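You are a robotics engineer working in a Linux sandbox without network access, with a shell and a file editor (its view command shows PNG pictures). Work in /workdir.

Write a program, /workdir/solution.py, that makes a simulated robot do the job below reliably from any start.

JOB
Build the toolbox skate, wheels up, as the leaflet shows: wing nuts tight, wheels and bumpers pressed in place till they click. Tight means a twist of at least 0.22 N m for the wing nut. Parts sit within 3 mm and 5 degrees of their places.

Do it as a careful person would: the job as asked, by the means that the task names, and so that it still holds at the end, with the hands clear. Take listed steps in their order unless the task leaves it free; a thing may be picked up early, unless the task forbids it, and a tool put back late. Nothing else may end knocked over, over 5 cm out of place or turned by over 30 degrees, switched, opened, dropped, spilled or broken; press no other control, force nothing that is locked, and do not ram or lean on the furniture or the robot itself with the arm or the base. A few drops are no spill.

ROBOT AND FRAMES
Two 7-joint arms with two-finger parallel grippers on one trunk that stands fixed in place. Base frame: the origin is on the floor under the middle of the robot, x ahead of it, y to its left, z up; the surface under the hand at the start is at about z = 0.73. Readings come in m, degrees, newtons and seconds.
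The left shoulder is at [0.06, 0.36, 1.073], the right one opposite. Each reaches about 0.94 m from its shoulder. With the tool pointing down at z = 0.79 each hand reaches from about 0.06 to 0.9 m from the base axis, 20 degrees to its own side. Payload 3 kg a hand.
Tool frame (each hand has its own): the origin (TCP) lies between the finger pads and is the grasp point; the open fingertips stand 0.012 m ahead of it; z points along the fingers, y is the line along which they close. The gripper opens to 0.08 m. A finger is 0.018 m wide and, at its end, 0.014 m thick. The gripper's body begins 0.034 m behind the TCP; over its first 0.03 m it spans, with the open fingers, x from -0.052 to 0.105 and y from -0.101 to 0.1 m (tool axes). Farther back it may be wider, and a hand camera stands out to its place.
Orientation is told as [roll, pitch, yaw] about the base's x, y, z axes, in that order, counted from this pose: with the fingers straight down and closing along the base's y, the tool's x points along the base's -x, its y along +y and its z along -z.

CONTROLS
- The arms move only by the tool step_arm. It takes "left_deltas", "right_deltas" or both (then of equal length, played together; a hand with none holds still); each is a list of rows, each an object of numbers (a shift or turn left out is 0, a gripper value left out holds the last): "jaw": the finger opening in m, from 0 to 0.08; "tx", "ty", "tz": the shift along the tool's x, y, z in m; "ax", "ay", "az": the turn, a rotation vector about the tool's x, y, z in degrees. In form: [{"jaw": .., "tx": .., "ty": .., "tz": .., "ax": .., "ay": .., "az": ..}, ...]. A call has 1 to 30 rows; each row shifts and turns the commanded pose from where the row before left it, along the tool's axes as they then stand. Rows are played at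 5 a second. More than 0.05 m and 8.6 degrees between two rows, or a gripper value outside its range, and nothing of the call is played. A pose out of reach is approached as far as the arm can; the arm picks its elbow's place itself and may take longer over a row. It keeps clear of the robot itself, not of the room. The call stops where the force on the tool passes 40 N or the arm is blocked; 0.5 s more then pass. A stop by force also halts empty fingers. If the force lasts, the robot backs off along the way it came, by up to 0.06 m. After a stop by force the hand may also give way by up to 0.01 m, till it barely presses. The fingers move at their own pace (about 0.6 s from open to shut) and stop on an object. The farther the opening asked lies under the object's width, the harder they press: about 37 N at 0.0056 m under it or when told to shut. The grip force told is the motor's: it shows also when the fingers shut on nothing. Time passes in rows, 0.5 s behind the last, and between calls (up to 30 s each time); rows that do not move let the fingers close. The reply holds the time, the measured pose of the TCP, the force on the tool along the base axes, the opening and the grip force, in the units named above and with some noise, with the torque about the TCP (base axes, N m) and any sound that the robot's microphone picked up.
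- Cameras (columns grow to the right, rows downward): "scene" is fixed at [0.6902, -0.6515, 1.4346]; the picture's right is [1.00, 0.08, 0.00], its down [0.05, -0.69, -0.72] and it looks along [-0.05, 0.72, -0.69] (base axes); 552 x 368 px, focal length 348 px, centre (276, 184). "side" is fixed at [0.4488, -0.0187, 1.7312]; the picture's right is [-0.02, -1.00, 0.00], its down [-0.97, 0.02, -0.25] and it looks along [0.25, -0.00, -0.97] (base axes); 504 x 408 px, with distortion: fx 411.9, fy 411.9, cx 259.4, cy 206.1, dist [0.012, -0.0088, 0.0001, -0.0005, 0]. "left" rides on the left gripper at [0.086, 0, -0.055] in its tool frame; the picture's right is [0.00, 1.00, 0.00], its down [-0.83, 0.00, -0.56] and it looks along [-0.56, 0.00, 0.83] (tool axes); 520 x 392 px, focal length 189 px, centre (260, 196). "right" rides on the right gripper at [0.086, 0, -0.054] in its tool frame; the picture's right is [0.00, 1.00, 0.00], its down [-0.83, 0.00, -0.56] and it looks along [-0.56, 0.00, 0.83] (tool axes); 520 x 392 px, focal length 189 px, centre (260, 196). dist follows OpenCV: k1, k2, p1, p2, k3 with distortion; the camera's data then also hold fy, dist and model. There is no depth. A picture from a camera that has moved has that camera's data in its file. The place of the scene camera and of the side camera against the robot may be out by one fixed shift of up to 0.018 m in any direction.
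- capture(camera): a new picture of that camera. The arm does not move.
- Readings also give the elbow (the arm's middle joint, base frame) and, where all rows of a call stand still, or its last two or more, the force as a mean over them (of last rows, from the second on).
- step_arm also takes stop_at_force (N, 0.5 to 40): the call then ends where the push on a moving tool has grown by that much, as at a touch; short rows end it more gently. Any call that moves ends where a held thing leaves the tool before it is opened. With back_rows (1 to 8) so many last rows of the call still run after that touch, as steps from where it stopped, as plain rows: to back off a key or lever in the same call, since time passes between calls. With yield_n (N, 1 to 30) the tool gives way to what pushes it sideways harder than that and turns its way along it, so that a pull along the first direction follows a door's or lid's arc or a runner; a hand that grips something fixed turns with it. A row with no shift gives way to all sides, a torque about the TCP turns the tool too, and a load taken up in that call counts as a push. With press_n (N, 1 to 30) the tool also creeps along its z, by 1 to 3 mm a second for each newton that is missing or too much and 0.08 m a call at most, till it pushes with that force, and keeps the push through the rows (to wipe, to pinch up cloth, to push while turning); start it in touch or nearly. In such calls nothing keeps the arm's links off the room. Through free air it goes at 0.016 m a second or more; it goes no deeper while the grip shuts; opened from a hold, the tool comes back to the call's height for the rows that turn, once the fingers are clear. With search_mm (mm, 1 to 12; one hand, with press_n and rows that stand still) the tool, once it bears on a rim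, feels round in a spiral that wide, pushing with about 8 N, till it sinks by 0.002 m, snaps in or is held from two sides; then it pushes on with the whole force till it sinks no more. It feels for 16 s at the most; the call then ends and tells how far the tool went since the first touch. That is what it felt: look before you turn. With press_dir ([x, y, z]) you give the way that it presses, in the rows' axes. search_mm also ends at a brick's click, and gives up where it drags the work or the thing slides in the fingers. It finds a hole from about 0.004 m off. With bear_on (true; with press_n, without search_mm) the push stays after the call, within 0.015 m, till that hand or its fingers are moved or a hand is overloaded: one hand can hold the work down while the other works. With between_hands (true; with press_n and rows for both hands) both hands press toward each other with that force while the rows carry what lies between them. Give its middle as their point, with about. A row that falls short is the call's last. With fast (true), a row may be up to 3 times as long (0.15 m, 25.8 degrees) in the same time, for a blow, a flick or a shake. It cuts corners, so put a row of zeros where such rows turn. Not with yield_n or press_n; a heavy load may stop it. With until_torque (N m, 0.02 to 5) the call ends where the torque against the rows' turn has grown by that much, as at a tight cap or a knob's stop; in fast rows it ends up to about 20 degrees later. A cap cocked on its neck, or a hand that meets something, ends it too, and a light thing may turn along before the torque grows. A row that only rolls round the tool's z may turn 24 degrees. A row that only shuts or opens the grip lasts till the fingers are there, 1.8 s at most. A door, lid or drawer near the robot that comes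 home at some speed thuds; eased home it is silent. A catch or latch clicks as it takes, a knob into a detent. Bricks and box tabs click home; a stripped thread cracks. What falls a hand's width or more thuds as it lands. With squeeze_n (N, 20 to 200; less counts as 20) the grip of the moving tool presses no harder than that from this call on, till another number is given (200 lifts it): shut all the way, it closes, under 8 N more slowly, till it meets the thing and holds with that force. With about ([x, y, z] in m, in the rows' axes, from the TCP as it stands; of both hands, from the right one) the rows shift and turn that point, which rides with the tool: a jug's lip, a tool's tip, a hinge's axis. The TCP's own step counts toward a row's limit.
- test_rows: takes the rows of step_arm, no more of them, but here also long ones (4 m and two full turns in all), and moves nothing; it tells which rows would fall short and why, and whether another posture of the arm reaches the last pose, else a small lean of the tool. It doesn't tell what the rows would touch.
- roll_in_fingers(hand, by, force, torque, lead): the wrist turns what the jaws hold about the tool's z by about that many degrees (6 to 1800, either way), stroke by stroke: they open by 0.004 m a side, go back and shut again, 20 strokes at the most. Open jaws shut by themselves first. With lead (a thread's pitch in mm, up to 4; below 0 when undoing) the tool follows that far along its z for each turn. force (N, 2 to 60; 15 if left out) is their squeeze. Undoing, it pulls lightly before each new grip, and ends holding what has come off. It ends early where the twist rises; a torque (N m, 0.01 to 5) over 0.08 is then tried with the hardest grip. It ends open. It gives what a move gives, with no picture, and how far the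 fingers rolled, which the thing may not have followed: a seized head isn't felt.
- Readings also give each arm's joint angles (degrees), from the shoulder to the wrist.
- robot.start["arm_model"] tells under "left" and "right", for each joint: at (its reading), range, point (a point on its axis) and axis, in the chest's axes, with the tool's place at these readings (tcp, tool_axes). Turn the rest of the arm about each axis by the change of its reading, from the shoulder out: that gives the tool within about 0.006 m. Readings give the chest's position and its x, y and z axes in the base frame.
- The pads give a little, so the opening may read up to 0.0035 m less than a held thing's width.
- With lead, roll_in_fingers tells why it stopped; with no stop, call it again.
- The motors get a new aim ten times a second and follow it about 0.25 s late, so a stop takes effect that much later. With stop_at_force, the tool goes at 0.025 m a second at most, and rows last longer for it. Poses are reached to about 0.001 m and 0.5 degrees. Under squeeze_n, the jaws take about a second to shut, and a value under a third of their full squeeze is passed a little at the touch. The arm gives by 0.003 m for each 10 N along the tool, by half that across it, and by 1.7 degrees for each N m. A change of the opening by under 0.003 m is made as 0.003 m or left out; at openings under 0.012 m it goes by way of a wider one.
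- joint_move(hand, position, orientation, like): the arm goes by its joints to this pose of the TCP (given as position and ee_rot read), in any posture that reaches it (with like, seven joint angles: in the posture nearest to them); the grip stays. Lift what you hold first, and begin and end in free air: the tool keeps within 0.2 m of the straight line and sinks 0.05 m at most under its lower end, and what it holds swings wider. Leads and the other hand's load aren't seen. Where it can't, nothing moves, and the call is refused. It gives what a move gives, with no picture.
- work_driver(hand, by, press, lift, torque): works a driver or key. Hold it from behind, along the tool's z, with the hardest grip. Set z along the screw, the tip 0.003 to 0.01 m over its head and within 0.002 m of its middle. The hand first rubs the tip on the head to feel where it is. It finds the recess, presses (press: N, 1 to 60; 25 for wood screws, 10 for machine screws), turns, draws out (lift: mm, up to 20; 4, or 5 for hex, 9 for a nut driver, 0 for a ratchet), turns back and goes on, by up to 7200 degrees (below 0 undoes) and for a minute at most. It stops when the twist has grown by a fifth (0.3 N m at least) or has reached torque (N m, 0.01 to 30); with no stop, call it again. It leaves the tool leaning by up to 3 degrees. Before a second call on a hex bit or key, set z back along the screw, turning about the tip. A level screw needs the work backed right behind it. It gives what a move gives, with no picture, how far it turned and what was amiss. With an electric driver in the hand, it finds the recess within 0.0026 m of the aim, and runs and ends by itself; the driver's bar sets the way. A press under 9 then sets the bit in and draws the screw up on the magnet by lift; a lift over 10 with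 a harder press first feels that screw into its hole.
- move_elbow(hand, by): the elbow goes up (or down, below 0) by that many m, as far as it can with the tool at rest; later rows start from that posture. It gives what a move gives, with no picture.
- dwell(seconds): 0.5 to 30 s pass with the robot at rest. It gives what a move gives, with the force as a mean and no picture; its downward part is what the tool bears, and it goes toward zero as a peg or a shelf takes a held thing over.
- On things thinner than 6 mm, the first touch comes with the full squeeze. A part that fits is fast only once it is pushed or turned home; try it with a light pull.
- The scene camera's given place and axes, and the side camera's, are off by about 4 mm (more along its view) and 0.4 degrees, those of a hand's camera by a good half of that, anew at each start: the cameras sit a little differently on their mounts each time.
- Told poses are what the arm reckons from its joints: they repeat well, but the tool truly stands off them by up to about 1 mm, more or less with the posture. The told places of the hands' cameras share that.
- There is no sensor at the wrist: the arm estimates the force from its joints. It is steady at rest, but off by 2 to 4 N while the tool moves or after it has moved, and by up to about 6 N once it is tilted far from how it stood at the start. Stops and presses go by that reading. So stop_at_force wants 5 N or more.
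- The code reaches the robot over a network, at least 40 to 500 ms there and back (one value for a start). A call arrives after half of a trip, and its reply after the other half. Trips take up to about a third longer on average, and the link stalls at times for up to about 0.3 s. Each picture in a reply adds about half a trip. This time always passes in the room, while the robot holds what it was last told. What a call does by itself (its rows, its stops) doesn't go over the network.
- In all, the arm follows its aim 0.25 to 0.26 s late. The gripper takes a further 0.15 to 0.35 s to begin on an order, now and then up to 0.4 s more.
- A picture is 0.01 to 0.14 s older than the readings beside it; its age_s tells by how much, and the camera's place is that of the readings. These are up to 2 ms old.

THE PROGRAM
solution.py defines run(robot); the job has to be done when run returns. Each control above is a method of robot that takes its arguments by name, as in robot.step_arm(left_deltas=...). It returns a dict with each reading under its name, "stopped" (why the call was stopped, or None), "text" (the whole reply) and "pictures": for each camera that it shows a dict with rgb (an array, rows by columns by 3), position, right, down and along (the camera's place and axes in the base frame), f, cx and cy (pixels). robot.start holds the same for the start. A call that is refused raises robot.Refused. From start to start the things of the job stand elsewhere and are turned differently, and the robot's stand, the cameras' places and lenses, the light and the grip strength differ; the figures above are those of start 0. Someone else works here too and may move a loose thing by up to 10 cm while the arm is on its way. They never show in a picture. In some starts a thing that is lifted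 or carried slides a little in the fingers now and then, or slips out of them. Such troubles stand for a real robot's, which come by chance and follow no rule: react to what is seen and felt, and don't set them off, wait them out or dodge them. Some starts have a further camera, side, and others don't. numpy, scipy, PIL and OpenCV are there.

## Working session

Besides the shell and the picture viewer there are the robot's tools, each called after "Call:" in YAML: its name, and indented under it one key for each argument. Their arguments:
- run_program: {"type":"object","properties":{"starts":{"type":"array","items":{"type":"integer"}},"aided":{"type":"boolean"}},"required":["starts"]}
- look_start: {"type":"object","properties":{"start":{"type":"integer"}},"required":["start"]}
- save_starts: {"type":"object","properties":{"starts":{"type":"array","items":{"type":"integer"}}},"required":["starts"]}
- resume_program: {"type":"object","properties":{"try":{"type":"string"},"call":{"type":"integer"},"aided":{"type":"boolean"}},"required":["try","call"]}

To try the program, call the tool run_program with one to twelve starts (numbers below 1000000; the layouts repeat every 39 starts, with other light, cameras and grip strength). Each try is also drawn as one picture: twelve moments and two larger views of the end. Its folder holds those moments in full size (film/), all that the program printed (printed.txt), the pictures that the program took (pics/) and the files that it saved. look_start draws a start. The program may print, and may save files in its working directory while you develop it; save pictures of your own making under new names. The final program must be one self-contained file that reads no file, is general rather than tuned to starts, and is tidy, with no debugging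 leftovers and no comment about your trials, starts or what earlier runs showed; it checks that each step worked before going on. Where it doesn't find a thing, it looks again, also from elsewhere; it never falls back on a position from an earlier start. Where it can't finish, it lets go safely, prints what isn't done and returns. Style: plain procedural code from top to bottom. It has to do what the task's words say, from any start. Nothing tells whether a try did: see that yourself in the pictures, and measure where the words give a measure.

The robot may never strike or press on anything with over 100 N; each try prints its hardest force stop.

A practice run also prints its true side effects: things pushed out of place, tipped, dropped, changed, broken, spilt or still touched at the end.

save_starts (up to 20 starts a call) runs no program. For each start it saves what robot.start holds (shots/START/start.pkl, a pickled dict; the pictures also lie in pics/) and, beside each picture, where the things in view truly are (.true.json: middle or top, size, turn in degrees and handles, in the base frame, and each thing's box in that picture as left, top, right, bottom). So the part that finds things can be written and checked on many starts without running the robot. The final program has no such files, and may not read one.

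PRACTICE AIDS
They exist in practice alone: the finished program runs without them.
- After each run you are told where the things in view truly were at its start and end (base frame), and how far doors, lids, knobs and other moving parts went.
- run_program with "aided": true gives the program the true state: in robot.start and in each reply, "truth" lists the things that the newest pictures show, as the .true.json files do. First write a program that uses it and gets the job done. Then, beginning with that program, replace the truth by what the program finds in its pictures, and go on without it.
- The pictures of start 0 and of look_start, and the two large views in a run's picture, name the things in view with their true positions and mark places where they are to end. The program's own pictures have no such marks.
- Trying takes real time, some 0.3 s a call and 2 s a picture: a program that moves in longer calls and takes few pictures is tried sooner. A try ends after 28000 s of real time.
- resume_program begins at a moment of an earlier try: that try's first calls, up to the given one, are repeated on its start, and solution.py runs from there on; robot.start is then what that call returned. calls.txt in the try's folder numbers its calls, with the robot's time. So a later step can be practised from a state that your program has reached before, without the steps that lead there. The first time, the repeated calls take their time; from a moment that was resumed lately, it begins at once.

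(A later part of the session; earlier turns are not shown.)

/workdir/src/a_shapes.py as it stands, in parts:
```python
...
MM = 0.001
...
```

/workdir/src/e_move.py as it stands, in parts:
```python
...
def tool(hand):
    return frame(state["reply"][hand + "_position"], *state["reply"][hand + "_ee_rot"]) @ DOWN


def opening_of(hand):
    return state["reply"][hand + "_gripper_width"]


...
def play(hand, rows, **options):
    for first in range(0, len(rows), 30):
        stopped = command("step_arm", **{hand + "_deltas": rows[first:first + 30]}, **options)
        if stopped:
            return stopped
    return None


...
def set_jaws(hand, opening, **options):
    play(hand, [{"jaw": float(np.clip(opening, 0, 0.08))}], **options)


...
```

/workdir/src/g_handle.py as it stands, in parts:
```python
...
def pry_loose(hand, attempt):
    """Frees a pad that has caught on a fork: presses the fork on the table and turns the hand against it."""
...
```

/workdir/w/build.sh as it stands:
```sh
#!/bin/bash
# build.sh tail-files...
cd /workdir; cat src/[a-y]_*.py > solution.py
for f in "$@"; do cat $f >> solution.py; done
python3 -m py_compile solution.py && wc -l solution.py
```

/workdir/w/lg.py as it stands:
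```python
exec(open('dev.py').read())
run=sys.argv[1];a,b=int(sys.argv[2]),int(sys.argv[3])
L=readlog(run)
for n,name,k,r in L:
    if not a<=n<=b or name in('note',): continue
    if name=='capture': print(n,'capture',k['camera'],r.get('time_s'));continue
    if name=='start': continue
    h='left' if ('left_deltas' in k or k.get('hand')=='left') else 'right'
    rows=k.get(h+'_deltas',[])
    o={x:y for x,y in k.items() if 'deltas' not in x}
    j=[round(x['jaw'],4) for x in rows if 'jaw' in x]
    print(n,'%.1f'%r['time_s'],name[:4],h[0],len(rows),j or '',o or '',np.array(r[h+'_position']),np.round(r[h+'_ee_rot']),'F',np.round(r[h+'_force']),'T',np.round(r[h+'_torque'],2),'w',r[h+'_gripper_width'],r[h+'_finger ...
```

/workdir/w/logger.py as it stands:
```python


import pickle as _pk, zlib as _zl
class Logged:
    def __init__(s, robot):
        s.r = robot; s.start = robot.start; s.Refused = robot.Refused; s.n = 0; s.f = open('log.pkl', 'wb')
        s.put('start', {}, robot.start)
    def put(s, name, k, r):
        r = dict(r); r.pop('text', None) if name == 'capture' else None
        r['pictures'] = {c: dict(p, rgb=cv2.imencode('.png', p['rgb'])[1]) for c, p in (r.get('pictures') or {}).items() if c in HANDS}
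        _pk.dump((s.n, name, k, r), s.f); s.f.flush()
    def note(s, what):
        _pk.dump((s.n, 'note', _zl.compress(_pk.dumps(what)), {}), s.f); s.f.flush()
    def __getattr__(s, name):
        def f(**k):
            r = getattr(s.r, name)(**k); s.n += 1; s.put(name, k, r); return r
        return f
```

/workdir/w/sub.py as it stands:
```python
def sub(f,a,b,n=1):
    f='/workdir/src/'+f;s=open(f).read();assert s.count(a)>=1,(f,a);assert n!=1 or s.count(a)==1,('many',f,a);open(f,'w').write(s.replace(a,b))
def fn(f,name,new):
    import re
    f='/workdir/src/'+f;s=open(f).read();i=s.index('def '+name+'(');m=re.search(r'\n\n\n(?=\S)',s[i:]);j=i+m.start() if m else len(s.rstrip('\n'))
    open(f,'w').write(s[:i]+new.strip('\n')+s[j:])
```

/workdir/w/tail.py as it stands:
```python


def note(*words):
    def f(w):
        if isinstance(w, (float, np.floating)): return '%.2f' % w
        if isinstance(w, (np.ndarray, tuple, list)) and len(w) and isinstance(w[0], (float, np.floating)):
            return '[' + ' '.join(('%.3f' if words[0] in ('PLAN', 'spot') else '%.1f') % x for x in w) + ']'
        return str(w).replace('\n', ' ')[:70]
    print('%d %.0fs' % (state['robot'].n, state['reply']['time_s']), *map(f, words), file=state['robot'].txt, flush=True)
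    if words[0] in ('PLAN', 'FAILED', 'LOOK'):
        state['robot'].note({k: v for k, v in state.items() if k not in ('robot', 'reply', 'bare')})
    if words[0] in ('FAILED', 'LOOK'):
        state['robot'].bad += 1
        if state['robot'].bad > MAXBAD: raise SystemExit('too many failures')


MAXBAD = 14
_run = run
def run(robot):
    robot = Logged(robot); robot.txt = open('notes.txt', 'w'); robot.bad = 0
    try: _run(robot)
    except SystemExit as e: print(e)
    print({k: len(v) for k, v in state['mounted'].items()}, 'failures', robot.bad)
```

Call:
resume_program:
  try: "020_start125"
  call: 51

```text
start 125: the program ran to its end; ended at 146 s after 7 calls; force stops 0; side effects: none; picture: runs/024_start125/film.png
truly, at the start (base frame, m): wheel fork middle [0.47, 0.229, 0.751], turned -170.0 degrees; wheel fork middle [0.572, 0.263, 0.751], turned 10.0 degrees; wheel fork middle [0.808, 0.173, 0.751], turned 153.0 degrees; wheel fork middle [0.795, 0.316, 0.751], turned -89.0 degrees; wing nut middle [0.491, -0.291, 0.739], turned -152.0 degrees; wing nut middle [0.582, -0.295, 0.739], turned -105.0 degrees; wing nut middle [0.646, -0.238, 0.739], turned -28.0 degrees; wing nut middle [0.702, -0.279, 0.739], turned 12.0 degrees; skate wheel middle [0.648, 0.26, 0.75], turned 134.0 degrees; skate wheel middle [0.775, -0.027, 0.76], turned -84.0 degrees; skate wheel middle [0.782, -0.097, 0.76], turned -84.0 degrees; skate wheel middle [0.827, -0.199, 0.749], turned -64.0 degrees; corner bumper middle [0.856, -0.308, 0.737], turned 64.0 degrees; corner bumper middle [0.42, -0.061, 0.737], turned -172.0 degrees; corner bumper middle [0.671, -0.384, 0.737], turned 1.0 degrees; corner bumper middle [0.79, -0.374, 0.737], turned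 67.0 degrees
truly, at the end (base frame, m): wheel fork middle [0.47, 0.229, 0.751], turned -170.0 degrees; wheel fork middle [0.572, 0.263, 0.751], turned 10.0 degrees; wheel fork middle [0.462, 0.059, 0.751], turned -93.0 degrees; wheel fork middle [0.685, 0.078, 0.759], turned 0.0 degrees; wing nut middle [0.491, -0.291, 0.739], turned -152.0 degrees; wing nut middle [0.582, -0.295, 0.739], turned -105.0 degrees; wing nut middle [0.646, -0.238, 0.739], turned -28.0 degrees; wing nut middle [0.702, -0.279, 0.739], turned 12.0 degrees; skate wheel middle [0.648, 0.26, 0.75], turned 134.0 degrees; skate wheel middle [0.775, -0.027, 0.76], turned -84.0 degrees; skate wheel middle [0.782, -0.097, 0.76], turned -84.0 degrees; skate wheel middle [0.827, -0.199, 0.749], turned -64.0 degrees; corner bumper middle [0.856, -0.308, 0.737], turned 64.0 degrees; corner bumper middle [0.42, -0.061, 0.737], turned -172.0 degrees; corner bumper middle [0.671, -0.384, 0.737], turned 1.0 degrees; corner bumper middle [0.79, -0.374, 0.737], turned 67.0 degrees
0 FREE
```

Call:
resume_program:
  try: "021_start128"
  call: 64

```text
start 128: the program ran to its end; ended at 202 s after 32 calls; force stops 3, the hardest at 44 N; side effects: none; picture: runs/025_start128/film.png
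truly, at the start (base frame, m): wheel fork middle [0.407, 0.119, 0.751], turned -126.0 degrees; wheel fork middle [0.588, 0.281, 0.751], turned -93.0 degrees; wheel fork middle [0.725, 0.297, 0.751], turned 12.0 degrees; wheel fork middle [0.81, 0.373, 0.751], turned -28.0 degrees; wing nut middle [0.528, -0.242, 0.739], turned 112.0 degrees; wing nut middle [0.603, -0.233, 0.739], turned -46.0 degrees; wing nut middle [0.44, -0.116, 0.739], turned 145.0 degrees; wing nut middle [0.619, -0.321, 0.739], turned 21.0 degrees; skate wheel middle [0.723, 0.053, 0.76], turned -88.0 degrees; skate wheel middle [0.725, -0.017, 0.76], turned -88.0 degrees; skate wheel middle [0.726, -0.125, 0.756], turned -146.0 degrees; skate wheel middle [0.756, -0.211, 0.749], turned -86.0 degrees; corner bumper middle [0.39, -0.009, 0.737], turned -81.0 degrees; corner bumper middle [0.678, -0.312, 0.737], turned -99.0 degrees; corner bumper middle [0.439, -0.184, 0.737], turned -166.0 degrees; corner bumper middle [0.362, -0.252, 0.737], turned -34.0 degrees
truly, at the end (base frame, m): wheel fork middle [0.554, 0.127, 0.759], turned 0.0 degrees; wheel fork middle [0.447, 0.069, 0.751], turned -146.0 degrees; wheel fork middle [0.635, 0.127, 0.759], turned -1.0 degrees; wheel fork middle [0.81, 0.373, 0.751], turned -28.0 degrees; wing nut middle [0.528, -0.242, 0.739], turned 112.0 degrees; wing nut middle [0.603, -0.233, 0.739], turned -46.0 degrees; wing nut middle [0.44, -0.116, 0.739], turned 145.0 degrees; wing nut middle [0.619, -0.321, 0.739], turned 21.0 degrees; skate wheel middle [0.723, 0.053, 0.76], turned -88.0 degrees; skate wheel middle [0.725, -0.017, 0.76], turned -88.0 degrees; skate wheel middle [0.726, -0.125, 0.756], turned -146.0 degrees; skate wheel middle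 [0.756, -0.211, 0.749], turned -86.0 degrees; corner bumper middle [0.39, -0.009, 0.737], turned -81.0 degrees; corner bumper middle [0.678, -0.312, 0.737], turned -99.0 degrees; corner bumper middle [0.439, -0.184, 0.737], turned -166.0 degrees; corner bumper middle [0.362, -0.252, 0.737], turned -34.0 degrees
0 the fork stayed on a finger
1 the fork stayed on a finger
2 the fork stayed on a finger
3 FREE
```

```bash
cd /workdir && cat runs/024_start125/notes.txt runs/025_start128/notes.txt; python3 w/lg.py 025_start128 0 32 | cut -c1-220
```

```text
Traceback (most recent call last):
  File "/workdir/w/lg.py", line 1, in <module>
    exec(open('dev.py').read())
         ~~~~^^^^^^^^^^
FileNotFoundError: [Errno 2] No such file or directory: 'dev.py'
```

```bash
cd /workdir/w && ls ../runs/025_start128 ../runs/024_start125; cat ../runs/025_start128/printed.txt; python3 lg.py 025_start128 0 32 | cut -c1-220
```

```text
../runs/024_start125:
calls.txt
film
film.png
log.pkl
notes.txt
pics
printed.txt
solution.py

../runs/025_start128:
calls.txt
film
film.png
log.pkl
notes.txt
pics
printed.txt
solution.py
0 the fork stayed on a finger
1 the fork stayed on a finger
2 the fork stayed on a finger
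3 FREE

1 153.6 step l 1 [0.0]  [0.4642 0.0521 0.7542] [ -0.   0. -45.] F [1. 0. 1.] T [0.01 0.02 0.1 ] w 0.0359 37.0 J   
2 154.8 step l 1 [0.0479]  [0.4641 0.0521 0.7541] [ -0.   0. -44.] F [ 2. -0. -0.] T [0.11 0.07 0.07] w 0.0478 0.0 J   
3 156.4 step l 5  {'press_n': 12, 'press_dir': [-0.0017453283658981863, 0.005235955856592641, 0.9999847691815924]} [0.4657 0.0508 0.7541] [ -1.   0. -64.] F [ 2. -3. 10.] T [0.03 0.33 0.07] w 0.0478 0.0 J   
4 159.0 step l 10  {'press_n': 12, 'press_dir': [-0.0034906514152236124, 0.012216926405097306, 0.999919277772916]} [0.4643 0.0513 0.754 ] [ -1.   0. -25.] F [-2.  2. 11.] T [-0.4   0.07 -0.09] w 0.0481 0.1 J   
5 160.7 step l 5  {'press_n': 12, 'press_dir': [-0.001745328365898186, 0.01396215907353392, 0.9999010010710561]} [0.4668 0.0503 0.7542] [ -0.   0. -44.] F [ 3. -1. 11.] T [-0.18  0.26  0.09] w 0.0478 0.1 J   
6 162.2 step l 5 [0.048]  [0.4641 0.0521 0.7928] [ -0.   0. -44.] F [ 2. -1. -2.] T [ 0.13  0.12 -0.17] w 0.0478 0.0 J   
7 capture left None
8 164.3 step l 1 [0.0]  [0.4641 0.0521 0.7925] [ -0.   0. -44.] F [ 1. -1. -0.] T [ 0.2   0.   -0.11] w 0.0359 37.4 J   
9 165.1 step l 1   [0.4644 0.0518 0.7746] [ -0.   0. -44.] F [1. 0. 0.] T [-0.2   0.12 -0.08] w 0.0359 37.2 J   
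10 168.3 step l 12  {'stop_at_force': 5} [0.4647 0.0519 0.7545] [ -1.   0. -45.] F [ 1. -1.  0.] T [ 0.08  0.12 -0.06] w 0.0359 36.5 J  stopped in row 12 (left hand): the force on the tool changed by as much as was asked
11 169.9 step l 1 [0.0479]  [0.4647 0.0519 0.7543] [ -1.   0. -45.] F [ 1. -1.  0.] T [ 0.15  0.16 -0.06] w 0.0478 0.1 J   
12 171.9 step l 6  {'press_n': 14, 'press_dir': [-0.0017453283658981865, 0.012216982227695534, 0.9999238466874081]} [0.4603 0.0554 0.7756] [ -2. -18. -45.] F [ 1. -1. -0.] T [ 0.05 -0.03 -0.09] w 0.0481 0.1 J  stopped in
13 173.7 step l 6  {'press_n': 14, 'press_dir': [0.3173046564050923, 0.026478750493681813, 0.9479539180761585]} [0.4592 0.0589 0.755 ] [ -1.   4. -45.] F [ 2. -0.  9.] T [-0.23 -0.12 -0.1 ] w 0.0478 0.0 J   
14 175.3 step l 5 [0.048]  [0.4585 0.0613 0.7951] [ -1.   5. -45.] F [ 1. -0. -2.] T [ 0.02 -0.17 -0.06] w 0.0481 0.0 J   
15 capture left None
16 177.4 step l 1 [0.0]  [0.4583 0.0614 0.7959] [ -1.   5. -45.] F [ 1.  0. -0.] T [-0.06 -0.14 -0.12] w 0.0359 37.3 J   
17 178.4 step l 2   [0.4642 0.0512 0.7743] [ -0.   0. -45.] F [-0. -1.  1.] T [-0.04 -0.07  0.01] w 0.0359 36.9 J   
18 181.7 step l 12  {'stop_at_force': 5} [0.4653 0.0519 0.7544] [ -0.   0. -45.] F [ 1. -0.  1.] T [-0.1  -0.15  0.02] w 0.0359 36.7 J  stopped in row 12 (left hand): the force on the tool changed by as much as was asked
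19 182.7 step l 1 [0.0479]  [0.4647 0.0526 0.7541] [ -0.   0. -45.] F [1. 0. 0.] T [-0.1  -0.08  0.  ] w 0.0481 0.0 J   
20 184.6 step l 6  {'press_n': 16, 'press_dir': [-0.0017453283658981865, 0.005235955856592641, 0.9999847691815928]} [0.4699 0.0478 0.7595] [ -1.  23. -45.] F [ 3. -3. 17.] T [-0.47  0.26 -0.09] w 0.0481 0.1 J   
21 186.4 step l 6  {'press_n': 16, 'press_dir': [-0.39073112848927366, 0.019277599145668955, 0.9203029715265933]} [0.4659 0.0516 0.7541] [ -1.   0. -45.] F [-0.  0.  8.] T [-0.06  0.25 -0.09] w 0.0481 0.4 J   
22 188.0 step l 5 [0.048]  [0.4656 0.0521 0.7946] [ -0.   0. -45.] F [ 1. -1. -3.] T [ 0.07  0.13 -0.08] w 0.0481 0.1 J   
23 capture left None
24 189.9 step l 1 [0.0]  [0.4656 0.0522 0.7945] [ -0.   0. -45.] F [ 1. -1. -0.] T [ 0.04  0.09 -0.04] w 0.0359 37.3 J   
25 190.9 step l 2   [0.4638 0.0522 0.7738] [ -0.   0. -45.] F [0. 0. 0.] T [-0.06  0.    0.  ] w 0.0359 37.0 J   
26 194.2 step l 12  {'stop_at_force': 5} [0.4644 0.0517 0.7543] [ -0.   0. -45.] F [0. 0. 1.] T [-0.07 -0.07  0.  ] w 0.0359 37.2 J  stopped in row 12 (left hand): the force on the tool changed by as much as was asked; t
27 195.4 step l 1 [0.0479]  [0.4644 0.0516 0.7543] [ -0.   0. -45.] F [0. 0. 1.] T [-0.09 -0.07  0.01] w 0.0481 0.0 J   
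28 197.0 step l 5  {'press_n': 18, 'press_dir': [-0.00349065141522361, 0.0034906301489807763, 0.9999878153526974]} [0.4639 0.0514 0.7428] [ -0.   0. -65.] F [ 0. -0. -0.] T [-0.05 -0.02 -0.03] w 0.0481 0.2 J   
29 198.6 step l 10  {'press_n': 18, 'press_dir': [-0.008726535498373813, 0.003490518501913795, 0.9999558309539394]} [0.4658 0.0504 0.7413] [  0.   0. -51.] F [ 0. -2. -0.] T [ 0.17  0.07 -0.04] w 0.0481 0.0 J  stopped in
30 199.7 step l 5  {'press_n': 18, 'press_dir': [-0.005235963831419457, -0.0017453044413689102, 0.9999847691815926]} [0.467  0.0485 0.7414] [  0.   0. -56.] F [ 1. -0. -1.] T [ 0.02  0.06 -0.04] w 0.0481 0.0 J  stopped i
31 201.3 step l 5 [0.048]  [0.4666 0.0492 0.7863] [  0.   0. -56.] F [ 2. -1. -1.] T [ 0.26  0.13 -0.11] w 0.0481 0.0 J   
32 capture left None
```

```bash
cd /workdir/src && cat > /tmp/e1.py <<'EOF'
from sub import *
fn('g_handle.py', 'pry_loose', '''def pry_loose(hand, attempt):
    """Frees a pad that has caught on a fork: presses the fork on the table and turns the hand till it slips off."""
    axis, turns = (("az", (20, -40, 20)), ("ay", (-24, 24)), ("az", (-20, 40, -20)))[attempt % 3]
    set_jaws(hand, opening_of(hand) + 12 * MM)
    level = tool(hand)[2, 3]
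    for degrees in turns:
        rows = [{axis: float(np.sign(degrees) * 4)}] * (abs(degrees) // 4)
        if play(hand, rows, press_n=18, press_dir=(-tool(hand)[2, :3]).tolist()) or tool(hand)[2, 3] < level - 4 * MM:
            return
''')
EOF
PYTHONPATH=/workdir/w python3 /tmp/e1.py; cd ..; w/build.sh w/logger.py w/tail.py
```

```text
2055 solution.py
```

Call:
run_program:
  starts: [125,126,128,132,139,142,143,145]

```text
start 125: the program ran to its end; ended at 1225 s after 411 calls; force stops 0; side effects: none; picture: runs/026_start125/film.png
truly, at the start (base frame, m): wheel fork middle [0.47, 0.229, 0.751], turned -170.0 degrees; wheel fork middle [0.572, 0.263, 0.751], turned 10.0 degrees; wheel fork middle [0.808, 0.173, 0.751], turned 153.0 degrees; wheel fork middle [0.795, 0.316, 0.751], turned -89.0 degrees; wing nut middle [0.491, -0.291, 0.739], turned -152.0 degrees; wing nut middle [0.582, -0.295, 0.739], turned -105.0 degrees; wing nut middle [0.646, -0.238, 0.739], turned -28.0 degrees; wing nut middle [0.702, -0.279, 0.739], turned 12.0 degrees; skate wheel middle [0.648, 0.26, 0.75], turned 134.0 degrees; skate wheel middle [0.775, -0.027, 0.76], turned -84.0 degrees; skate wheel middle [0.782, -0.097, 0.76], turned -84.0 degrees; skate wheel middle [0.827, -0.199, 0.749], turned -64.0 degrees; corner bumper middle [0.856, -0.308, 0.737], turned 64.0 degrees; corner bumper middle [0.42, -0.061, 0.737], turned -172.0 degrees; corner bumper middle [0.671, -0.384, 0.737], turned 1.0 degrees; corner bumper middle [0.79, -0.374, 0.737], turned 67.0 degrees
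truly, at the end (base frame, m): wheel fork middle [0.685, -0.096, 0.759], turned -179.0 degrees; wheel fork middle [0.601, 0.078, 0.759], turned 0.0 degrees; wheel fork middle [0.603, -0.096, 0.759], turned -179.0 degrees; wheel fork middle [0.684, 0.079, 0.759], turned 1.0 degrees; wing nut middle [0.684, 0.047, 0.751], turned -12.0 degrees; wing nut middle [0.602, 0.046, 0.751], turned -24.0 degrees; wing nut middle [0.603, -0.064, 0.751], turned -13.0 degrees; wing nut middle [0.685, -0.063, 0.751], turned 155.0 degrees; skate wheel middle [0.683, 0.105, 0.773], turned 180.0 degrees; skate wheel middle [0.602, 0.104, 0.773], turned -1.0 degrees; skate wheel middle [0.686, -0.122, 0.773], turned -179.0 degrees; skate wheel middle [0.603, -0.122, 0.773], turned 1.0 degrees; corner bumper middle [0.582, -0.167, 0.745], turned 125.0 degrees; corner bumper middle [0.705, 0.15, 0.745], turned 12.0 degrees; corner bumper middle [0.579, 0.149, 0.745], turned 63.0 degrees; corner bumper middle [0.708, -0.166, 0.745], turned -102.0 degrees
Trying again: the bumper is not where it was seen.
{'fork': 4, 'wing nut': 4, 'wheel': 4, 'bumper': 4} failures 1

start 126: the program ran to its end; ended at 1185 s after 413 calls; force stops 0; side effects: none; picture: runs/026_start126/film.png
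truly, at the start (base frame, m): wheel fork middle [0.526, 0.239, 0.751], turned -80.0 degrees; wheel fork middle [0.517, 0.373, 0.751], turned 103.0 degrees; wheel fork middle [0.717, 0.386, 0.751], turned 142.0 degrees; wheel fork middle [0.714, 0.265, 0.751], turned -59.0 degrees; wing nut middle [0.615, -0.42, 0.739], turned -38.0 degrees; wing nut middle [0.574, -0.27, 0.739], turned 117.0 degrees; wing nut middle [0.69, -0.234, 0.739], turned 14.0 degrees; wing nut middle [0.48, -0.256, 0.739], turned -3.0 degrees; skate wheel middle [0.453, 0.117, 0.75], turned 32.0 degrees; skate wheel middle [0.858, 0.253, 0.75], turned -37.0 degrees; skate wheel middle [0.771, -0.203, 0.75], turned 54.0 degrees; skate wheel middle [0.766, 0.057, 0.756], turned -122.0 degrees; corner bumper middle [0.528, -0.34, 0.737], turned 153.0 degrees; corner bumper middle [0.457, -0.003, 0.737], turned 37.0 degrees; corner bumper middle [0.701, -0.393, 0.737], turned 8.0 degrees; corner bumper middle [0.688, -0.33, 0.737], turned 100.0 degrees
truly, at the end (base frame, m): wheel fork middle [0.553, -0.094, 0.759], turned 180.0 degrees; wheel fork middle [0.553, 0.08, 0.759], turned 0.0 degrees; wheel fork middle [0.634, -0.095, 0.759], turned 180.0 degrees; wheel fork middle [0.635, 0.08, 0.759], turned 0.0 degrees; wing nut middle [0.553, 0.047, 0.751], turned -17.0 degrees; wing nut middle [0.635, 0.047, 0.751], turned 134.0 degrees; wing nut middle [0.635, -0.063, 0.751], turned 137.0 degrees; wing nut middle [0.553, -0.063, 0.751], turned 126.0 degrees; skate wheel middle [0.634, -0.121, 0.773], turned 0.0 degrees; skate wheel middle [0.553, -0.12, 0.773], turned 0.0 degrees; skate wheel middle [0.553, 0.106, 0.773], turned 0.0 degrees; skate wheel middle [0.635, 0.106, 0.773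], turned 0.0 degrees; corner bumper middle [0.658, 0.15, 0.745], turned 123.0 degrees; corner bumper middle [0.532, 0.151, 0.745], turned 106.0 degrees; corner bumper middle [0.531, -0.165, 0.745], turned -128.0 degrees; corner bumper middle [0.657, -0.166, 0.745], turned 51.0 degrees
Trying again: the fork is not where it was seen.
{'fork': 4, 'wing nut': 4, 'wheel': 4, 'bumper': 4} failures 1

start 128: the program ran to its end; ended at 1370 s after 519 calls; force stops 0; side effects: none; picture: runs/026_start128/film.png
truly, at the start (base frame, m): wheel fork middle [0.407, 0.119, 0.751], turned -126.0 degrees; wheel fork middle [0.588, 0.281, 0.751], turned -93.0 degrees; wheel fork middle [0.725, 0.297, 0.751], turned 12.0 degrees; wheel fork middle [0.81, 0.373, 0.751], turned -28.0 degrees; wing nut middle [0.528, -0.242, 0.739], turned 112.0 degrees; wing nut middle [0.603, -0.233, 0.739], turned -46.0 degrees; wing nut middle [0.44, -0.116, 0.739], turned 145.0 degrees; wing nut middle [0.619, -0.321, 0.739], turned 21.0 degrees; skate wheel middle [0.723, 0.053, 0.76], turned -88.0 degrees; skate wheel middle [0.725, -0.017, 0.76], turned -88.0 degrees; skate wheel middle [0.726, -0.125, 0.756], turned -146.0 degrees; skate wheel middle [0.756, -0.211, 0.749], turned -86.0 degrees; corner bumper middle [0.39, -0.009, 0.737], turned -81.0 degrees; corner bumper middle [0.678, -0.312, 0.737], turned -99.0 degrees; corner bumper middle [0.439, -0.184, 0.737], turned -166.0 degrees; corner bumper middle [0.362, -0.252, 0.737], turned -34.0 degrees
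truly, at the end (base frame, m): wheel fork middle [0.555, 0.128, 0.759], turned -1.0 degrees; wheel fork middle [0.553, -0.046, 0.759], turned 179.0 degrees; wheel fork middle [0.637, 0.128, 0.759], turned 0.0 degrees; wheel fork middle [0.634, -0.046, 0.759], turned 180.0 degrees; wing nut middle [0.553, -0.013, 0.751], turned 139.0 degrees; wing nut middle [0.636, 0.096, 0.751], turned 130.0 degrees; wing nut middle [0.635, -0.014, 0.751], turned 159.0 degrees; wing nut middle [0.554, 0.097, 0.751], turned 170.0 degrees; skate wheel middle [0.637, 0.154, 0.773], turned 0.0 degrees; skate wheel middle [0.634, -0.072, 0.773], turned 180.0 degrees; skate wheel middle [0.555, 0.154, 0.773], turned 180.0 degrees; skate wheel middle [0.553, -0.072, 0.773], turned -1.0 degrees; corner bumper middle [0.533, 0.2, 0.745], turned -47.0 degrees; corner bumper middle [0.656, -0.117, 0.745], turned 171.0 degrees; corner bumper middle [0.659, 0.199, 0.745], turned 14.0 degrees; corner bumper middle [0.53, -0.116, 0.745], turned -156.0 degrees
Trying again: stopped in row 11 (right hand): the held thing left the tool; the commanded pose is now the measured one.
Trying again: the wing nut has left the fingers.
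Trying again: stopped in row 23 (left hand): the held thing left the tool; the commanded pose is now the measured one.
Trying again: the jaws missed the wing nut.
Trying again: stopped in row 6 (right hand): the held thing left the tool; the commanded pose is now the measured one.
{'fork': 4, 'wing nut': 4, 'wheel': 4, 'bumper': 4} failures 5

start 132: the program ran to its end; ended at 1261 s after 447 calls; force stops 0; side effects: none; picture: runs/026_start132/film.png
truly, at the start (base frame, m): wheel fork middle [0.394, 0.083, 0.751], turned 84.0 degrees; wheel fork middle [0.602, 0.196, 0.751], turned 105.0 degrees; wheel fork middle [0.802, 0.24, 0.751], turned 80.0 degrees; wheel fork middle [0.663, 0.281, 0.751], turned -57.0 degrees; wing nut middle [0.48, 0.015, 0.739], turned 132.0 degrees; wing nut middle [0.537, -0.321, 0.739], turned -41.0 degrees; wing nut middle [0.869, -0.319, 0.739], turned -23.0 degrees; wing nut middle [0.81, -0.467, 0.739], turned -24.0 degrees; skate wheel middle [0.724, 0.163, 0.75], turned -110.0 degrees; skate wheel middle [0.741, -0.278, 0.75], turned -104.0 degrees; skate wheel middle [0.706, -0.046, 0.749], turned -172.0 degrees; skate wheel middle [0.705, -0.369, 0.75], turned -54.0 degrees; corner bumper middle [0.65, -0.298, 0.737], turned 20.0 degrees; corner bumper middle [0.416, -0.201, 0.737], turned -170.0 degrees; corner bumper middle [0.383, -0.362, 0.737], turned 119.0 degrees; corner bumper middle [0.475, -0.283, 0.737], turned 70.0 degrees
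truly, at the end (base frame, m): wheel fork middle [0.554, -0.145, 0.759], turned 180.0 degrees; wheel fork middle [0.635, -0.145, 0.759], turned 180.0 degrees; wheel fork middle [0.555, 0.03, 0.759], turned 0.0 degrees; wheel fork middle [0.636, 0.029, 0.759], turned 0.0 degrees; wing nut middle [0.636, -0.003, 0.751], turned -176.0 degrees; wing nut middle [0.554, -0.003, 0.751], turned -13.0 degrees; wing nut middle [0.554, -0.113, 0.751], turned 164.0 degrees; wing nut middle [0.636, -0.113, 0.751], turned -43.0 degrees; skate wheel middle [0.555, 0.056, 0.773], turned -1.0 degrees; skate wheel middle [0.635, -0.171, 0.773], turned -1.0 degrees; skate wheel middle [0.636, 0.055, 0.773], turned 0.0 degrees; skate wheel middle [0.553, -0.171, 0.773], turned -1.0 degrees; corner bumper middle [0.657, -0.216, 0.745], turned 16.0 degrees; corner bumper middle [0.531, -0.216, 0.745], turned -166.0 degrees; corner bumper middle [0.533, 0.1, 0.745], turned -152.0 degrees; corner bumper middle [0.659, 0.1, 0.745], turned -83.0 degrees
{'fork': 4, 'wing nut': 4, 'wheel': 4, 'bumper': 4} failures 0

start 139: the program ran to its end; ended at 1405 s after 533 calls; force stops 1, the hardest at 40 N; side effects: none; picture: runs/026_start139/film.png
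truly, at the start (base frame, m): wheel fork middle [0.826, 0.306, 0.751], turned 173.0 degrees; wheel fork middle [0.472, 0.25, 0.751], turned -154.0 degrees; wheel fork middle [0.743, 0.369, 0.751], turned 16.0 degrees; wheel fork middle [0.699, 0.232, 0.751], turned 155.0 degrees; wing nut middle [0.71, -0.172, 0.739], turned -138.0 degrees; wing nut middle [0.626, -0.234, 0.739], turned -7.0 degrees; wing nut middle [0.785, -0.16, 0.739], turned 42.0 degrees; wing nut middle [0.73, -0.401, 0.739], turned -135.0 degrees; skate wheel middle [0.601, 0.211, 0.75], turned -144.0 degrees; skate wheel middle [0.738, 0.054, 0.76], turned -84.0 degrees; skate wheel middle [0.431, 0.016, 0.75], turned 96.0 degrees; skate wheel middle [0.695, -0.278, 0.75], turned -50.0 degrees; corner bumper middle [0.5, -0.375, 0.737], turned 92.0 degrees; corner bumper middle [0.53, -0.288, 0.737], turned 6.0 degrees; corner bumper middle [0.835, -0.293, 0.737], turned -24.0 degrees; corner bumper middle [0.858, -0.376, 0.737], turned -65.0 degrees
truly, at the end (base frame, m): wheel fork middle [0.554, 0.076, 0.759], turned 0.0 degrees; wheel fork middle [0.552, -0.099, 0.759], turned 180.0 degrees; wheel fork middle [0.635, 0.076, 0.759], turned 0.0 degrees; wheel fork middle [0.634, -0.098, 0.759], turned 180.0 degrees; wing nut middle [0.553, -0.066, 0.751], turned 149.0 degrees; wing nut middle [0.554, 0.044, 0.751], turned -55.0 degrees; wing nut middle [0.636, 0.043, 0.751], turned 123.0 degrees; wing nut middle [0.635, -0.067, 0.751], turned -33.0 degrees; skate wheel middle [0.552, -0.125, 0.773], turned 0.0 degrees; skate wheel middle [0.636, 0.102, 0.773], turned -1.0 degrees; skate wheel middle [0.634, -0.124, 0.773], turned -180.0 degrees; skate wheel middle [0.554, 0.102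, 0.773], turned 0.0 degrees; corner bumper middle [0.53, -0.169, 0.745], turned -25.0 degrees; corner bumper middle [0.656, -0.17, 0.745], turned -8.0 degrees; corner bumper middle [0.532, 0.147, 0.745], turned -112.0 degrees; corner bumper middle [0.658, 0.146, 0.745], turned -122.0 degrees
Trying again: stopped in row 16 (right hand): the held thing left the tool; the commanded pose is now the measured one.
Trying again: stopped in row 6 (right hand): the held thing left the tool; the commanded pose is now the measured one.
Trying again: the jaws missed the wing nut.
Trying again: the jaws missed the wing nut.
{'fork': 4, 'wing nut': 4, 'wheel': 4, 'bumper': 4} failures 4

start 142: the program ran to its end; ended at 2148 s after 826 calls; force stops 0; side effects: none; picture: runs/026_start142/film.png
truly, at the start (base frame, m): wheel fork middle [0.694, 0.31, 0.751], turned -170.0 degrees; wheel fork middle [0.592, 0.287, 0.751], turned 96.0 degrees; wheel fork middle [0.743, 0.108, 0.751], turned 87.0 degrees; wheel fork middle [0.718, 0.202, 0.751], turned 69.0 degrees; wing nut middle [0.499, -0.295, 0.739], turned -115.0 degrees; wing nut middle [0.447, -0.191, 0.739], turned 7.0 degrees; wing nut middle [0.661, -0.273, 0.739], turned 173.0 degrees; wing nut middle [0.378, -0.406, 0.739], turned -141.0 degrees; skate wheel middle [0.892, 0.253, 0.75], turned -142.0 degrees; skate wheel middle [0.748, -0.399, 0.75], turned -76.0 degrees; skate wheel middle [0.512, 0.194, 0.75], turned -6.0 degrees; skate wheel middle [0.559, -0.384, 0.75], turned -113.0 degrees; corner bumper middle [0.781, -0.304, 0.737], turned -5.0 degrees; corner bumper middle [0.851, -0.412, 0.737], turned -171.0 degrees; corner bumper middle [0.66, -0.432, 0.737], turned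 -93.0 degrees; corner bumper middle [0.416, -0.257, 0.737], turned -81.0 degrees
truly, at the end (base frame, m): wheel fork middle [0.56, -0.132, 0.759], turned 177.0 degrees; wheel fork middle [0.642, -0.138, 0.759], turned 176.0 degrees; wheel fork middle [0.573, 0.041, 0.759], turned -4.0 degrees; wheel fork middle [0.655, 0.036, 0.759], turned -4.0 degrees; wing nut middle [0.645, -0.106, 0.751], turned -43.0 degrees; wing nut middle [0.563, -0.1, 0.751], turned -17.0 degrees; wing nut middle [0.571, 0.01, 0.751], turned 142.0 degrees; wing nut middle [0.653, 0.004, 0.751], turned 8.0 degrees; skate wheel middle [0.559, -0.158, 0.773], turned -4.0 degrees; skate wheel middle [0.657, 0.062, 0.773], turned -4.0 degrees; skate wheel middle [0.575, 0.067, 0.773], turned -3.0 degrees; skate wheel middle [0.64, -0.164, 0.773], turned -5.0 degrees; corner bumper middle [0.659, -0.21, 0.745], turned -36.0 degrees; corner bumper middle [0.682, 0.105, 0.745], turned 137.0 degrees; corner bumper middle [0.557, 0.114, 0.745], turned -39.0 degrees; corner bumper middle [0.533, -0.201, 0.745], turned -84.0 degrees
Trying again: the wing nut has left the fingers.
Trying again: the jaws missed the wing nut.
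Trying again: the wing nut did not go in.
Trying again: the wing nut has slid too far in the fingers.
Trying again: the wing nut does not sit in its place.
{'fork': 4, 'wing nut': 4, 'wheel': 4, 'bumper': 4} failures 8

start 143: the program ran to its end; ended at 1301 s after 482 calls; force stops 0; side effects: none; picture: runs/026_start143/film.png
truly, at the start (base frame, m): wheel fork middle [0.534, 0.231, 0.751], turned -73.0 degrees; wheel fork middle [0.56, 0.334, 0.751], turned -42.0 degrees; wheel fork middle [0.664, 0.402, 0.751], turned 35.0 degrees; wheel fork middle [0.712, 0.258, 0.751], turned 163.0 degrees; wing nut middle [0.42, -0.2, 0.739], turned 3.0 degrees; wing nut middle [0.702, -0.222, 0.739], turned 90.0 degrees; wing nut middle [0.794, -0.357, 0.739], turned 62.0 degrees; wing nut middle [0.625, -0.331, 0.739], turned -126.0 degrees; skate wheel middle [0.778, 0.152, 0.75], turned 168.0 degrees; skate wheel middle [0.733, 0.02, 0.76], turned -97.0 degrees; skate wheel middle [0.6, -0.246, 0.75], turned 106.0 degrees; skate wheel middle [0.467, -0.034, 0.75], turned 23.0 degrees; corner bumper middle [0.682, -0.357, 0.737], turned -136.0 degrees; corner bumper middle [0.817, -0.254, 0.737], turned -112.0 degrees; corner bumper middle [0.469, -0.435, 0.737], turned -116.0 degrees; corner bumper middle [0.501, -0.249, 0.737], turned 125.0 degrees
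truly, at the end (base frame, m): wheel fork middle [0.553, -0.1, 0.759], turned 180.0 degrees; wheel fork middle [0.635, -0.1, 0.759], turned -180.0 degrees; wheel fork middle [0.553, 0.074, 0.759], turned 0.0 degrees; wheel fork middle [0.634, 0.074, 0.759], turned 0.0 degrees; wing nut middle [0.552, -0.068, 0.751], turned -21.0 degrees; wing nut middle [0.634, -0.068, 0.751], turned 93.0 degrees; wing nut middle [0.634, 0.042, 0.751], turned 94.0 degrees; wing nut middle [0.552, 0.042, 0.751], turned -47.0 degrees; skate wheel middle [0.634, 0.1, 0.773], turned 0.0 degrees; skate wheel middle [0.635, -0.126, 0.773], turned -180.0 degrees; skate wheel middle [0.553, 0.1, 0.773], turned 1.0 degrees; skate wheel middle [0.553, -0.126, 0.773], turned 180.0 degrees; corner bumper middle [0.656, -0.171, 0.745], turned 104.0 degrees; corner bumper middle [0.53, 0.145, 0.745], turned -128.0 degrees; corner bumper middle [0.656, 0.145, 0.745], turned 80.0 degrees; corner bumper middle [0.53, -0.171, 0.745], turned 168.0 degrees
Trying again: the wing nut has left the fingers.
Trying again: the wheel has left the fingers.
Trying again: no free way.
Trying again: stopped in row 8 (right hand): the held thing left the tool; the commanded pose is now the measured one.
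{'fork': 4, 'wing nut': 4, 'wheel': 4, 'bumper': 4} failures 4

start 145: the program ran to its end; ended at 1372 s after 458 calls; force stops 0; side effects: none; picture: runs/026_start145/film.png
truly, at the start (base frame, m): wheel fork middle [0.542, 0.446, 0.751], turned -7.0 degrees; wheel fork middle [0.792, 0.456, 0.751], turned 55.0 degrees; wheel fork middle [0.754, 0.343, 0.751], turned 3.0 degrees; wheel fork middle [0.629, 0.386, 0.751], turned -5.0 degrees; wing nut middle [0.465, -0.03, 0.739], turned -133.0 degrees; wing nut middle [0.666, -0.146, 0.739], turned -50.0 degrees; wing nut middle [0.378, -0.05, 0.739], turned 63.0 degrees; wing nut middle [0.608, -0.123, 0.739], turned 60.0 degrees; skate wheel middle [0.783, 0.19, 0.76], turned -90.0 degrees; skate wheel middle [0.783, 0.12, 0.76], turned -90.0 degrees; skate wheel middle [0.781, -0.063, 0.75], turned -53.0 degrees; skate wheel middle [0.843, -0.205, 0.75], turned -146.0 degrees; corner bumper middle [0.599, -0.255, 0.737], turned 74.0 degrees; corner bumper middle [0.689, -0.214, 0.737], turned -84.0 degrees; corner bumper middle [0.324, -0.101, 0.737], turned 160.0 degrees; corner bumper middle [0.652, -0.314, 0.737], turned 108.0 degrees
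truly, at the end (base frame, m): wheel fork middle [0.632, 0.176, 0.759], turned 1.0 degrees; wheel fork middle [0.553, 0.001, 0.759], turned -179.0 degrees; wheel fork middle [0.635, 0.002, 0.759], turned -179.0 degrees; wheel fork middle [0.55, 0.174, 0.759], turned 2.0 degrees; wing nut middle [0.551, 0.143, 0.751], turned -52.0 degrees; wing nut middle [0.553, 0.033, 0.751], turned -55.0 degrees; wing nut middle [0.633, 0.144, 0.751], turned 164.0 degrees; wing nut middle [0.635, 0.034, 0.751], turned 175.0 degrees; skate wheel middle [0.632, 0.202, 0.773], turned -180.0 degrees; skate wheel middle [0.635, -0.024, 0.774], turned -180.0 degrees; skate wheel middle [0.554, -0.025, 0.773], turned 0.0 degrees; skate wheel middle [0.55, 0.2, 0.773], turned 1.0 degrees; corner bumper middle [0.532, -0.071, 0.745], turned 15.0 degrees; corner bumper middle [0.658, -0.069, 0.745], turned -179.0 degrees; corner bumper middle [0.653, 0.247, 0.745], turned -81.0 degrees; ball bearing middle [0.635, 0.68, 0.739], turned 90.0 degrees
Trying again: the fork is not where it was seen.
Trying again: the fork is not where it was seen.
Trying again: no free way.
Trying again: no free way.
Trying again: no free way.
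{'fork': 4, 'wing nut': 4, 'wheel': 4, 'bumper': 4} failures 5
```

View /workdir/runs/026_start145/film.png

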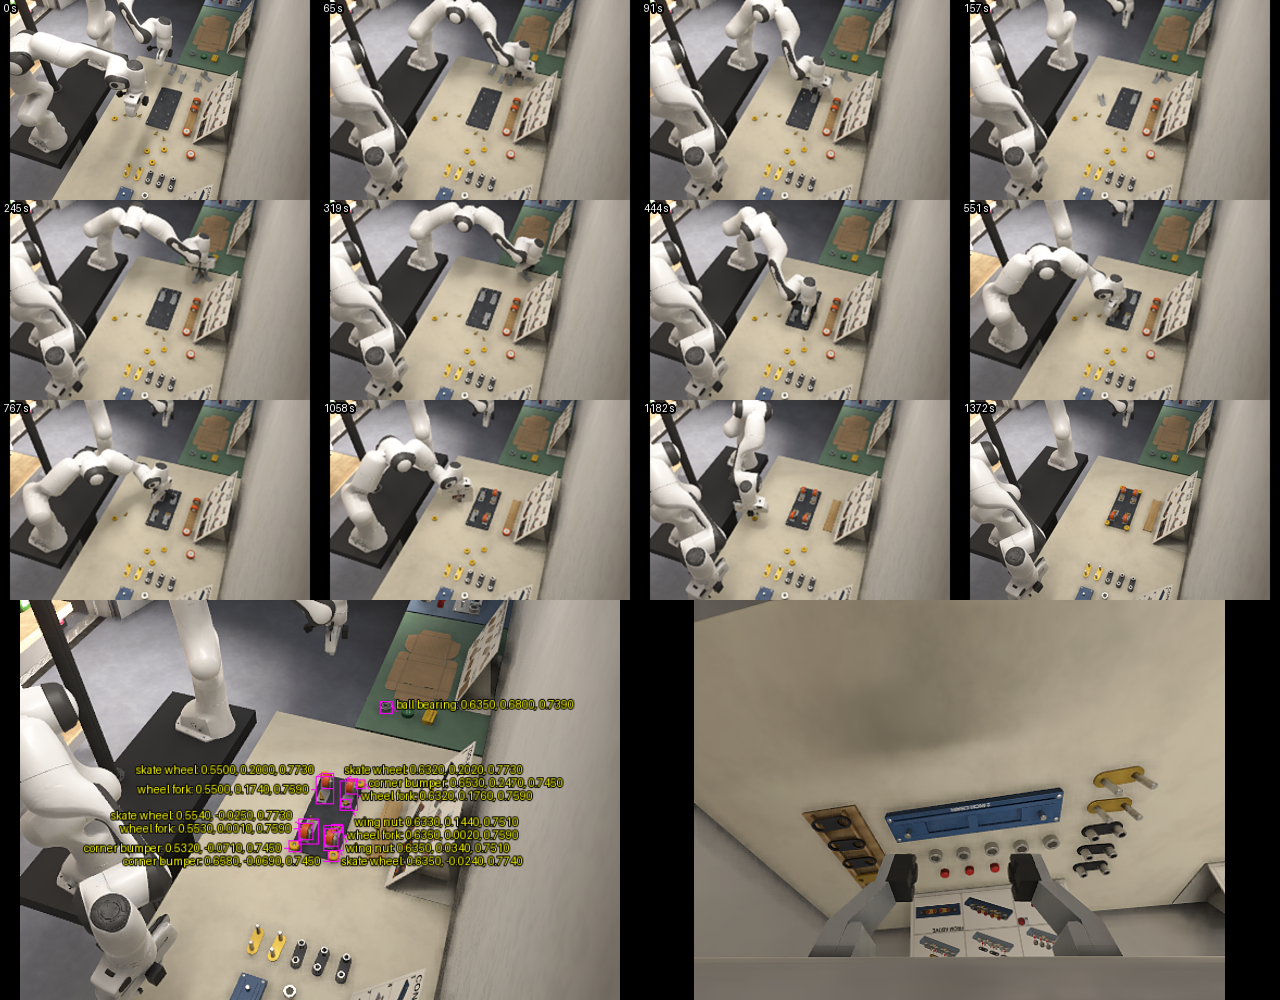

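```bash
cd /workdir; grep -n "FAILED\|PLAN\|LOOK\|unw\|elbow" runs/026_start145/notes.txt | cut -c1-160; tail -50 runs/026_start145/notes.txt | cut -c1-200
```

```text
1:18 40s PLAN fork left 0 13 1.01 [0.754 0.343 0.752]
3:20 65s FAILED the fork is not where it was seen
5:24 73s PLAN fork left 0 13 1.95 [0.542 0.447 0.752]
14:35 96s PLAN fork left None 42 4.23 [0.630 0.386 0.751]
20:48 149s PLAN fork right 2 0 1.19 [0.433 0.097 0.752]
21:49 157s unwind [8.6 -8.9 -48.3 140.1 -9.1 46.4 -23.1]
22:50 160s unwound [-38.6 -6.0 -1.2 140.2 -0.1 46.0 -29.8]
23:51 165s elbow -28.40 [14.9 41.6 38.5 113.6 -41.2 39.2 -46.8]
24:52 167s elbow -11.06 [36.4 34.3 16.3 115.6 -17.2 32.3 -61.8] [1.0 0.4 0.3]
34:65 202s PLAN fork left 1 0 1.74 [0.694 0.385 0.752]
35:66 210s unwind [-11.0 -6.7 -29.0 140.6 -4.1 45.6 -26.9]
36:67 212s unwound [-33.1 -6.4 -6.7 140.8 -1.0 45.3 -29.1]
38:69 216s FAILED the fork is not where it was seen
39:73 229s elbow 32.57 [-46.1 40.9 49.1 106.1 -39.5 51.8 -157.9]
40:74 231s elbow 6.70 [-13.6 29.2 12.1 108.0 -8.8 43.8 -176.9] [-0.1 0.7 0.8]
42:80 245s elbow -34.49 [27.9 51.8 -40.3 93.8 41.3 50.2 70.9]
43:81 247s elbow -1.38 [-4.5 42.0 -1.7 96.1 1.5 41.8 92.9] [0.3 -0.6 0.3]
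45:82 247s PLAN fork left 1 0 1.38 [0.733 0.415 0.752]
48:87 264s elbow 31.93 [5.1 55.0 34.6 89.4 -38.5 48.2 -34.4]
49:88 266s elbow 6.42 [27.6 47.8 7.1 91.4 -7.9 41.4 -50.7] [-0.1 -0.3 -0.6]
56:94 274s PLAN fork left None 11 11.40 [0.793 0.457 0.752]
59:99 292s FAILED no free way
60:99 292s FAILED no free way
61:99 292s FAILED no free way
64:107 312s PLAN fork left 3 16 6.28 [0.792 0.457 0.752]
74:120 360s PLAN wing nut left 1 0 0.91 [0.607 -0.122 0.740]
75:122 372s elbow 25.77 [21.6 56.8 26.8 78.5 -29.2 51.5 -64.5]
76:123 374s elbow 4.73 [37.6 52.8 5.1 79.7 -5.9 47.8 -76.0] [-0.7 -0.5 -0.4]
99:163 506s PLAN wing nut right 3 0 1.41 [0.665 -0.146 0.739]
100:164 513s unwind [-2.6 -7.6 -37.1 140.1 -6.6 46.0 -25.0]
101:165 516s unwound [-38.8 -6.2 -0.9 140.5 -0.4 45.5 -29.7]
126:211 660s PLAN wing nut right 2 0 1.65 [0.463 -0.029 0.740]
129:216 675s elbow -31.60 [18.9 56.7 33.5 86.1 -38.0 48.6 -114.5]
130:217 677s elbow -0.66 [45.3 49.8 0.6 87.9 -0.7 42.1 -134.3] [-0.2 0.1 0.5]
151:252 798s PLAN wing nut left 0 0 2.51 [0.376 -0.049 0.740]
152:253 804s unwind [22.2 -12.7 -61.9 139.8 -15.0 47.4 -18.9]
153:254 807s unwound [-39.2 -6.3 -0.6 140.6 -0.2 45.4 -29.5]
176:296 949s PLAN wheel left 0 0 1.67 [0.782 0.191 0.762]
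185:309 976s PLAN wheel left 1 0 1.78 [0.781 0.121 0.762]
194:323 1005s PLAN wheel right None 9 10.63 [0.843 -0.204 0.750]
199:334 1050s PLAN wheel right 2 22 1.54 [0.408 0.102 0.755]
208:348 1078s PLAN wheel right None 3 26.17 [0.781 -0.062 0.750]
213:358 1110s PLAN wheel right None 14 8.83 [0.408 0.045 0.750]
218:367 1142s PLAN wheel right 3 22 1.69 [0.408 0.102 0.755]
229:379 1166s PLAN bumper left 0 1 1.10 [0.322 -0.100 0.737]
242:402 1229s PLAN bumper right 1 1 1.96 [0.688 -0.214 0.737]
256:423 1283s PLAN bumper right 3 1 2.45 [0.598 -0.255 0.737]
266:437 1313s PLAN bumper right 2 1 2.90 [0.651 -0.314 0.737]
379 1166s PLAN bumper left 0 1 1.10 [0.322 -0.100 0.737]
382 1182s refind bumper 0.97 [1.7 -0.2 0.0] 8.13
384 1188s grip bumper 29.80 24.90 [0.7 0.4 -0.1]
387 1197s in hand bumper 0.79 [1.7 0.3 0.0 -0.0 0.0 -0.0] 0.79 [1.7 0.3 0.0 -0.0 0.0 -0.0]
387 1197s deck [0.9 0.2] [0.6 -0.7 0.2]
391 1203s bumper over 9.51 32.50
392 1210s search [1.2 0.5 1.2] stopped in row 1 (left hand): it sank and bears again, or is held from 
393 1212s press -0.09  [-0.2 0.1 2.2]
395 1214s deck [0.8 0.3] [0.7 -0.7 0.0]
398 1222s push 8 1.24  [0.5 -0.4 1.9] stopped in row 16 (left hand): the force on the tool changed by as muc
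399 1226s push 26 0.34 snap [1.1 0.1 2.0] stopped in row 11 (left hand): the force on the tool changed by as muc
402 1229s deck [0.9 0.2] [0.6 -0.5 -0.0]
402 1229s seat bumper 0.92 [0.4 0.4 0.0]
402 1229s PLAN bumper right 1 1 1.96 [0.688 -0.214 0.737]
405 1241s refind bumper 0.94 [0.0 0.3 0.1] 3.96
407 1246s grip bumper 29.60 25.50 [-0.1 -0.5 0.2]
409 1251s in hand bumper 0.80 [1.0 0.2 0.0 0.0 -0.1 0.0] 0.80 [1.0 0.2 0.0 0.0 -0.3 0.0]
409 1251s deck [0.9 0.2] [-0.7 0.0 0.1]
411 1256s bumper over 9.46 31.90
412 1258s search [1.4 -0.2 1.0] stopped in row 1 (right hand): it sank and bears again, or is held fro 
413 1262s press -1.84  [-0.2 -0.6 -1.2]
415 1264s deck [0.8 0.3] [-0.7 -0.1 0.1]
418 1272s push 8 1.89  [-0.9 -0.4 -1.8] stopped in row 19 (right hand): the force on the tool changed by as mu
419 1276s push 26 1.79  [-1.8 -1.4 -0.5] stopped in row 13 (right hand): the force on the tool changed by as mu
420 1280s push 33 0.49 snap [-3.0 -2.6 1.8] stopped in row 17 (right hand): the force on the tool changed by as mu
423 1283s deck [0.9 0.2] [-0.6 0.1 -0.0]
423 1283s seat bumper 0.95 [0.5 -0.4 0.0]
423 1283s PLAN bumper right 3 1 2.45 [0.598 -0.255 0.737]
425 1288s refind bumper 0.96 [0.0 0.6 -0.0] 7.91
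427 1293s grip bumper 29.40 24.90 [-1.0 0.1 -0.5]
429 1298s in hand bumper 0.80 [2.3 0.3 0.0 0.0 -0.1 0.0] 0.80 [2.3 0.3 0.2 0.0 -0.6 0.0]
429 1298s deck [1.0 0.2] [-0.0 0.2 -0.0]
433 1305s bumper over 8.99 31.70
434 1308s search [0.7 -0.9 0.8] stopped in row 1 (right hand): it sank and bears again, or is held fro 
435 1310s press -0.41 snap [-3.0 -3.9 -1.9]
437 1313s deck [1.0 0.2] [-0.4 0.1 -0.1]
437 1313s seat bumper 0.93 [0.1 -0.5 0.0]
437 1313s PLAN bumper right 2 1 2.90 [0.651 -0.314 0.737]
439 1318s refind bumper 0.98 [-0.1 0.8 0.0] 8.07
441 1324s grip bumper 29.40 24.70 [-0.4 0.2 -1.1]
444 1334s in hand bumper 0.80 [1.8 0.2 0.0 -0.0 -0.1 -0.0] 0.83 [1.8 0.3 0.3 -0.0 -1.0 0.0]
444 1334s deck [1.0 0.2] [-0.2 -0.4 -0.0]
446 1339s bumper over 0.76 32.30
447 1342s press 0.86  [1.7 -4.0 1.5]
449 1344s deck [0.8 0.2] [-0.2 -0.5 -0.0]
452 1353s push 8 2.13  [-1.7 -3.7 0.1] stopped in row 19 (right hand): the force on the tool changed by as mu
453 1357s push 26 2.03  [-0.9 -2.6 2.0] stopped in row 16 (right hand): the force on the tool changed by as mu
454 1362s push 33 1.13 snap [-0.4 -3.2 3.8] stopped in row 19 (right hand): the force on the tool changed by as mu
457 1365s deck [1.0 0.1] [-0.2 -0.6 -0.0]
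457 1365s seat bumper 0.93 [-0.6 0.7 0.0]
```

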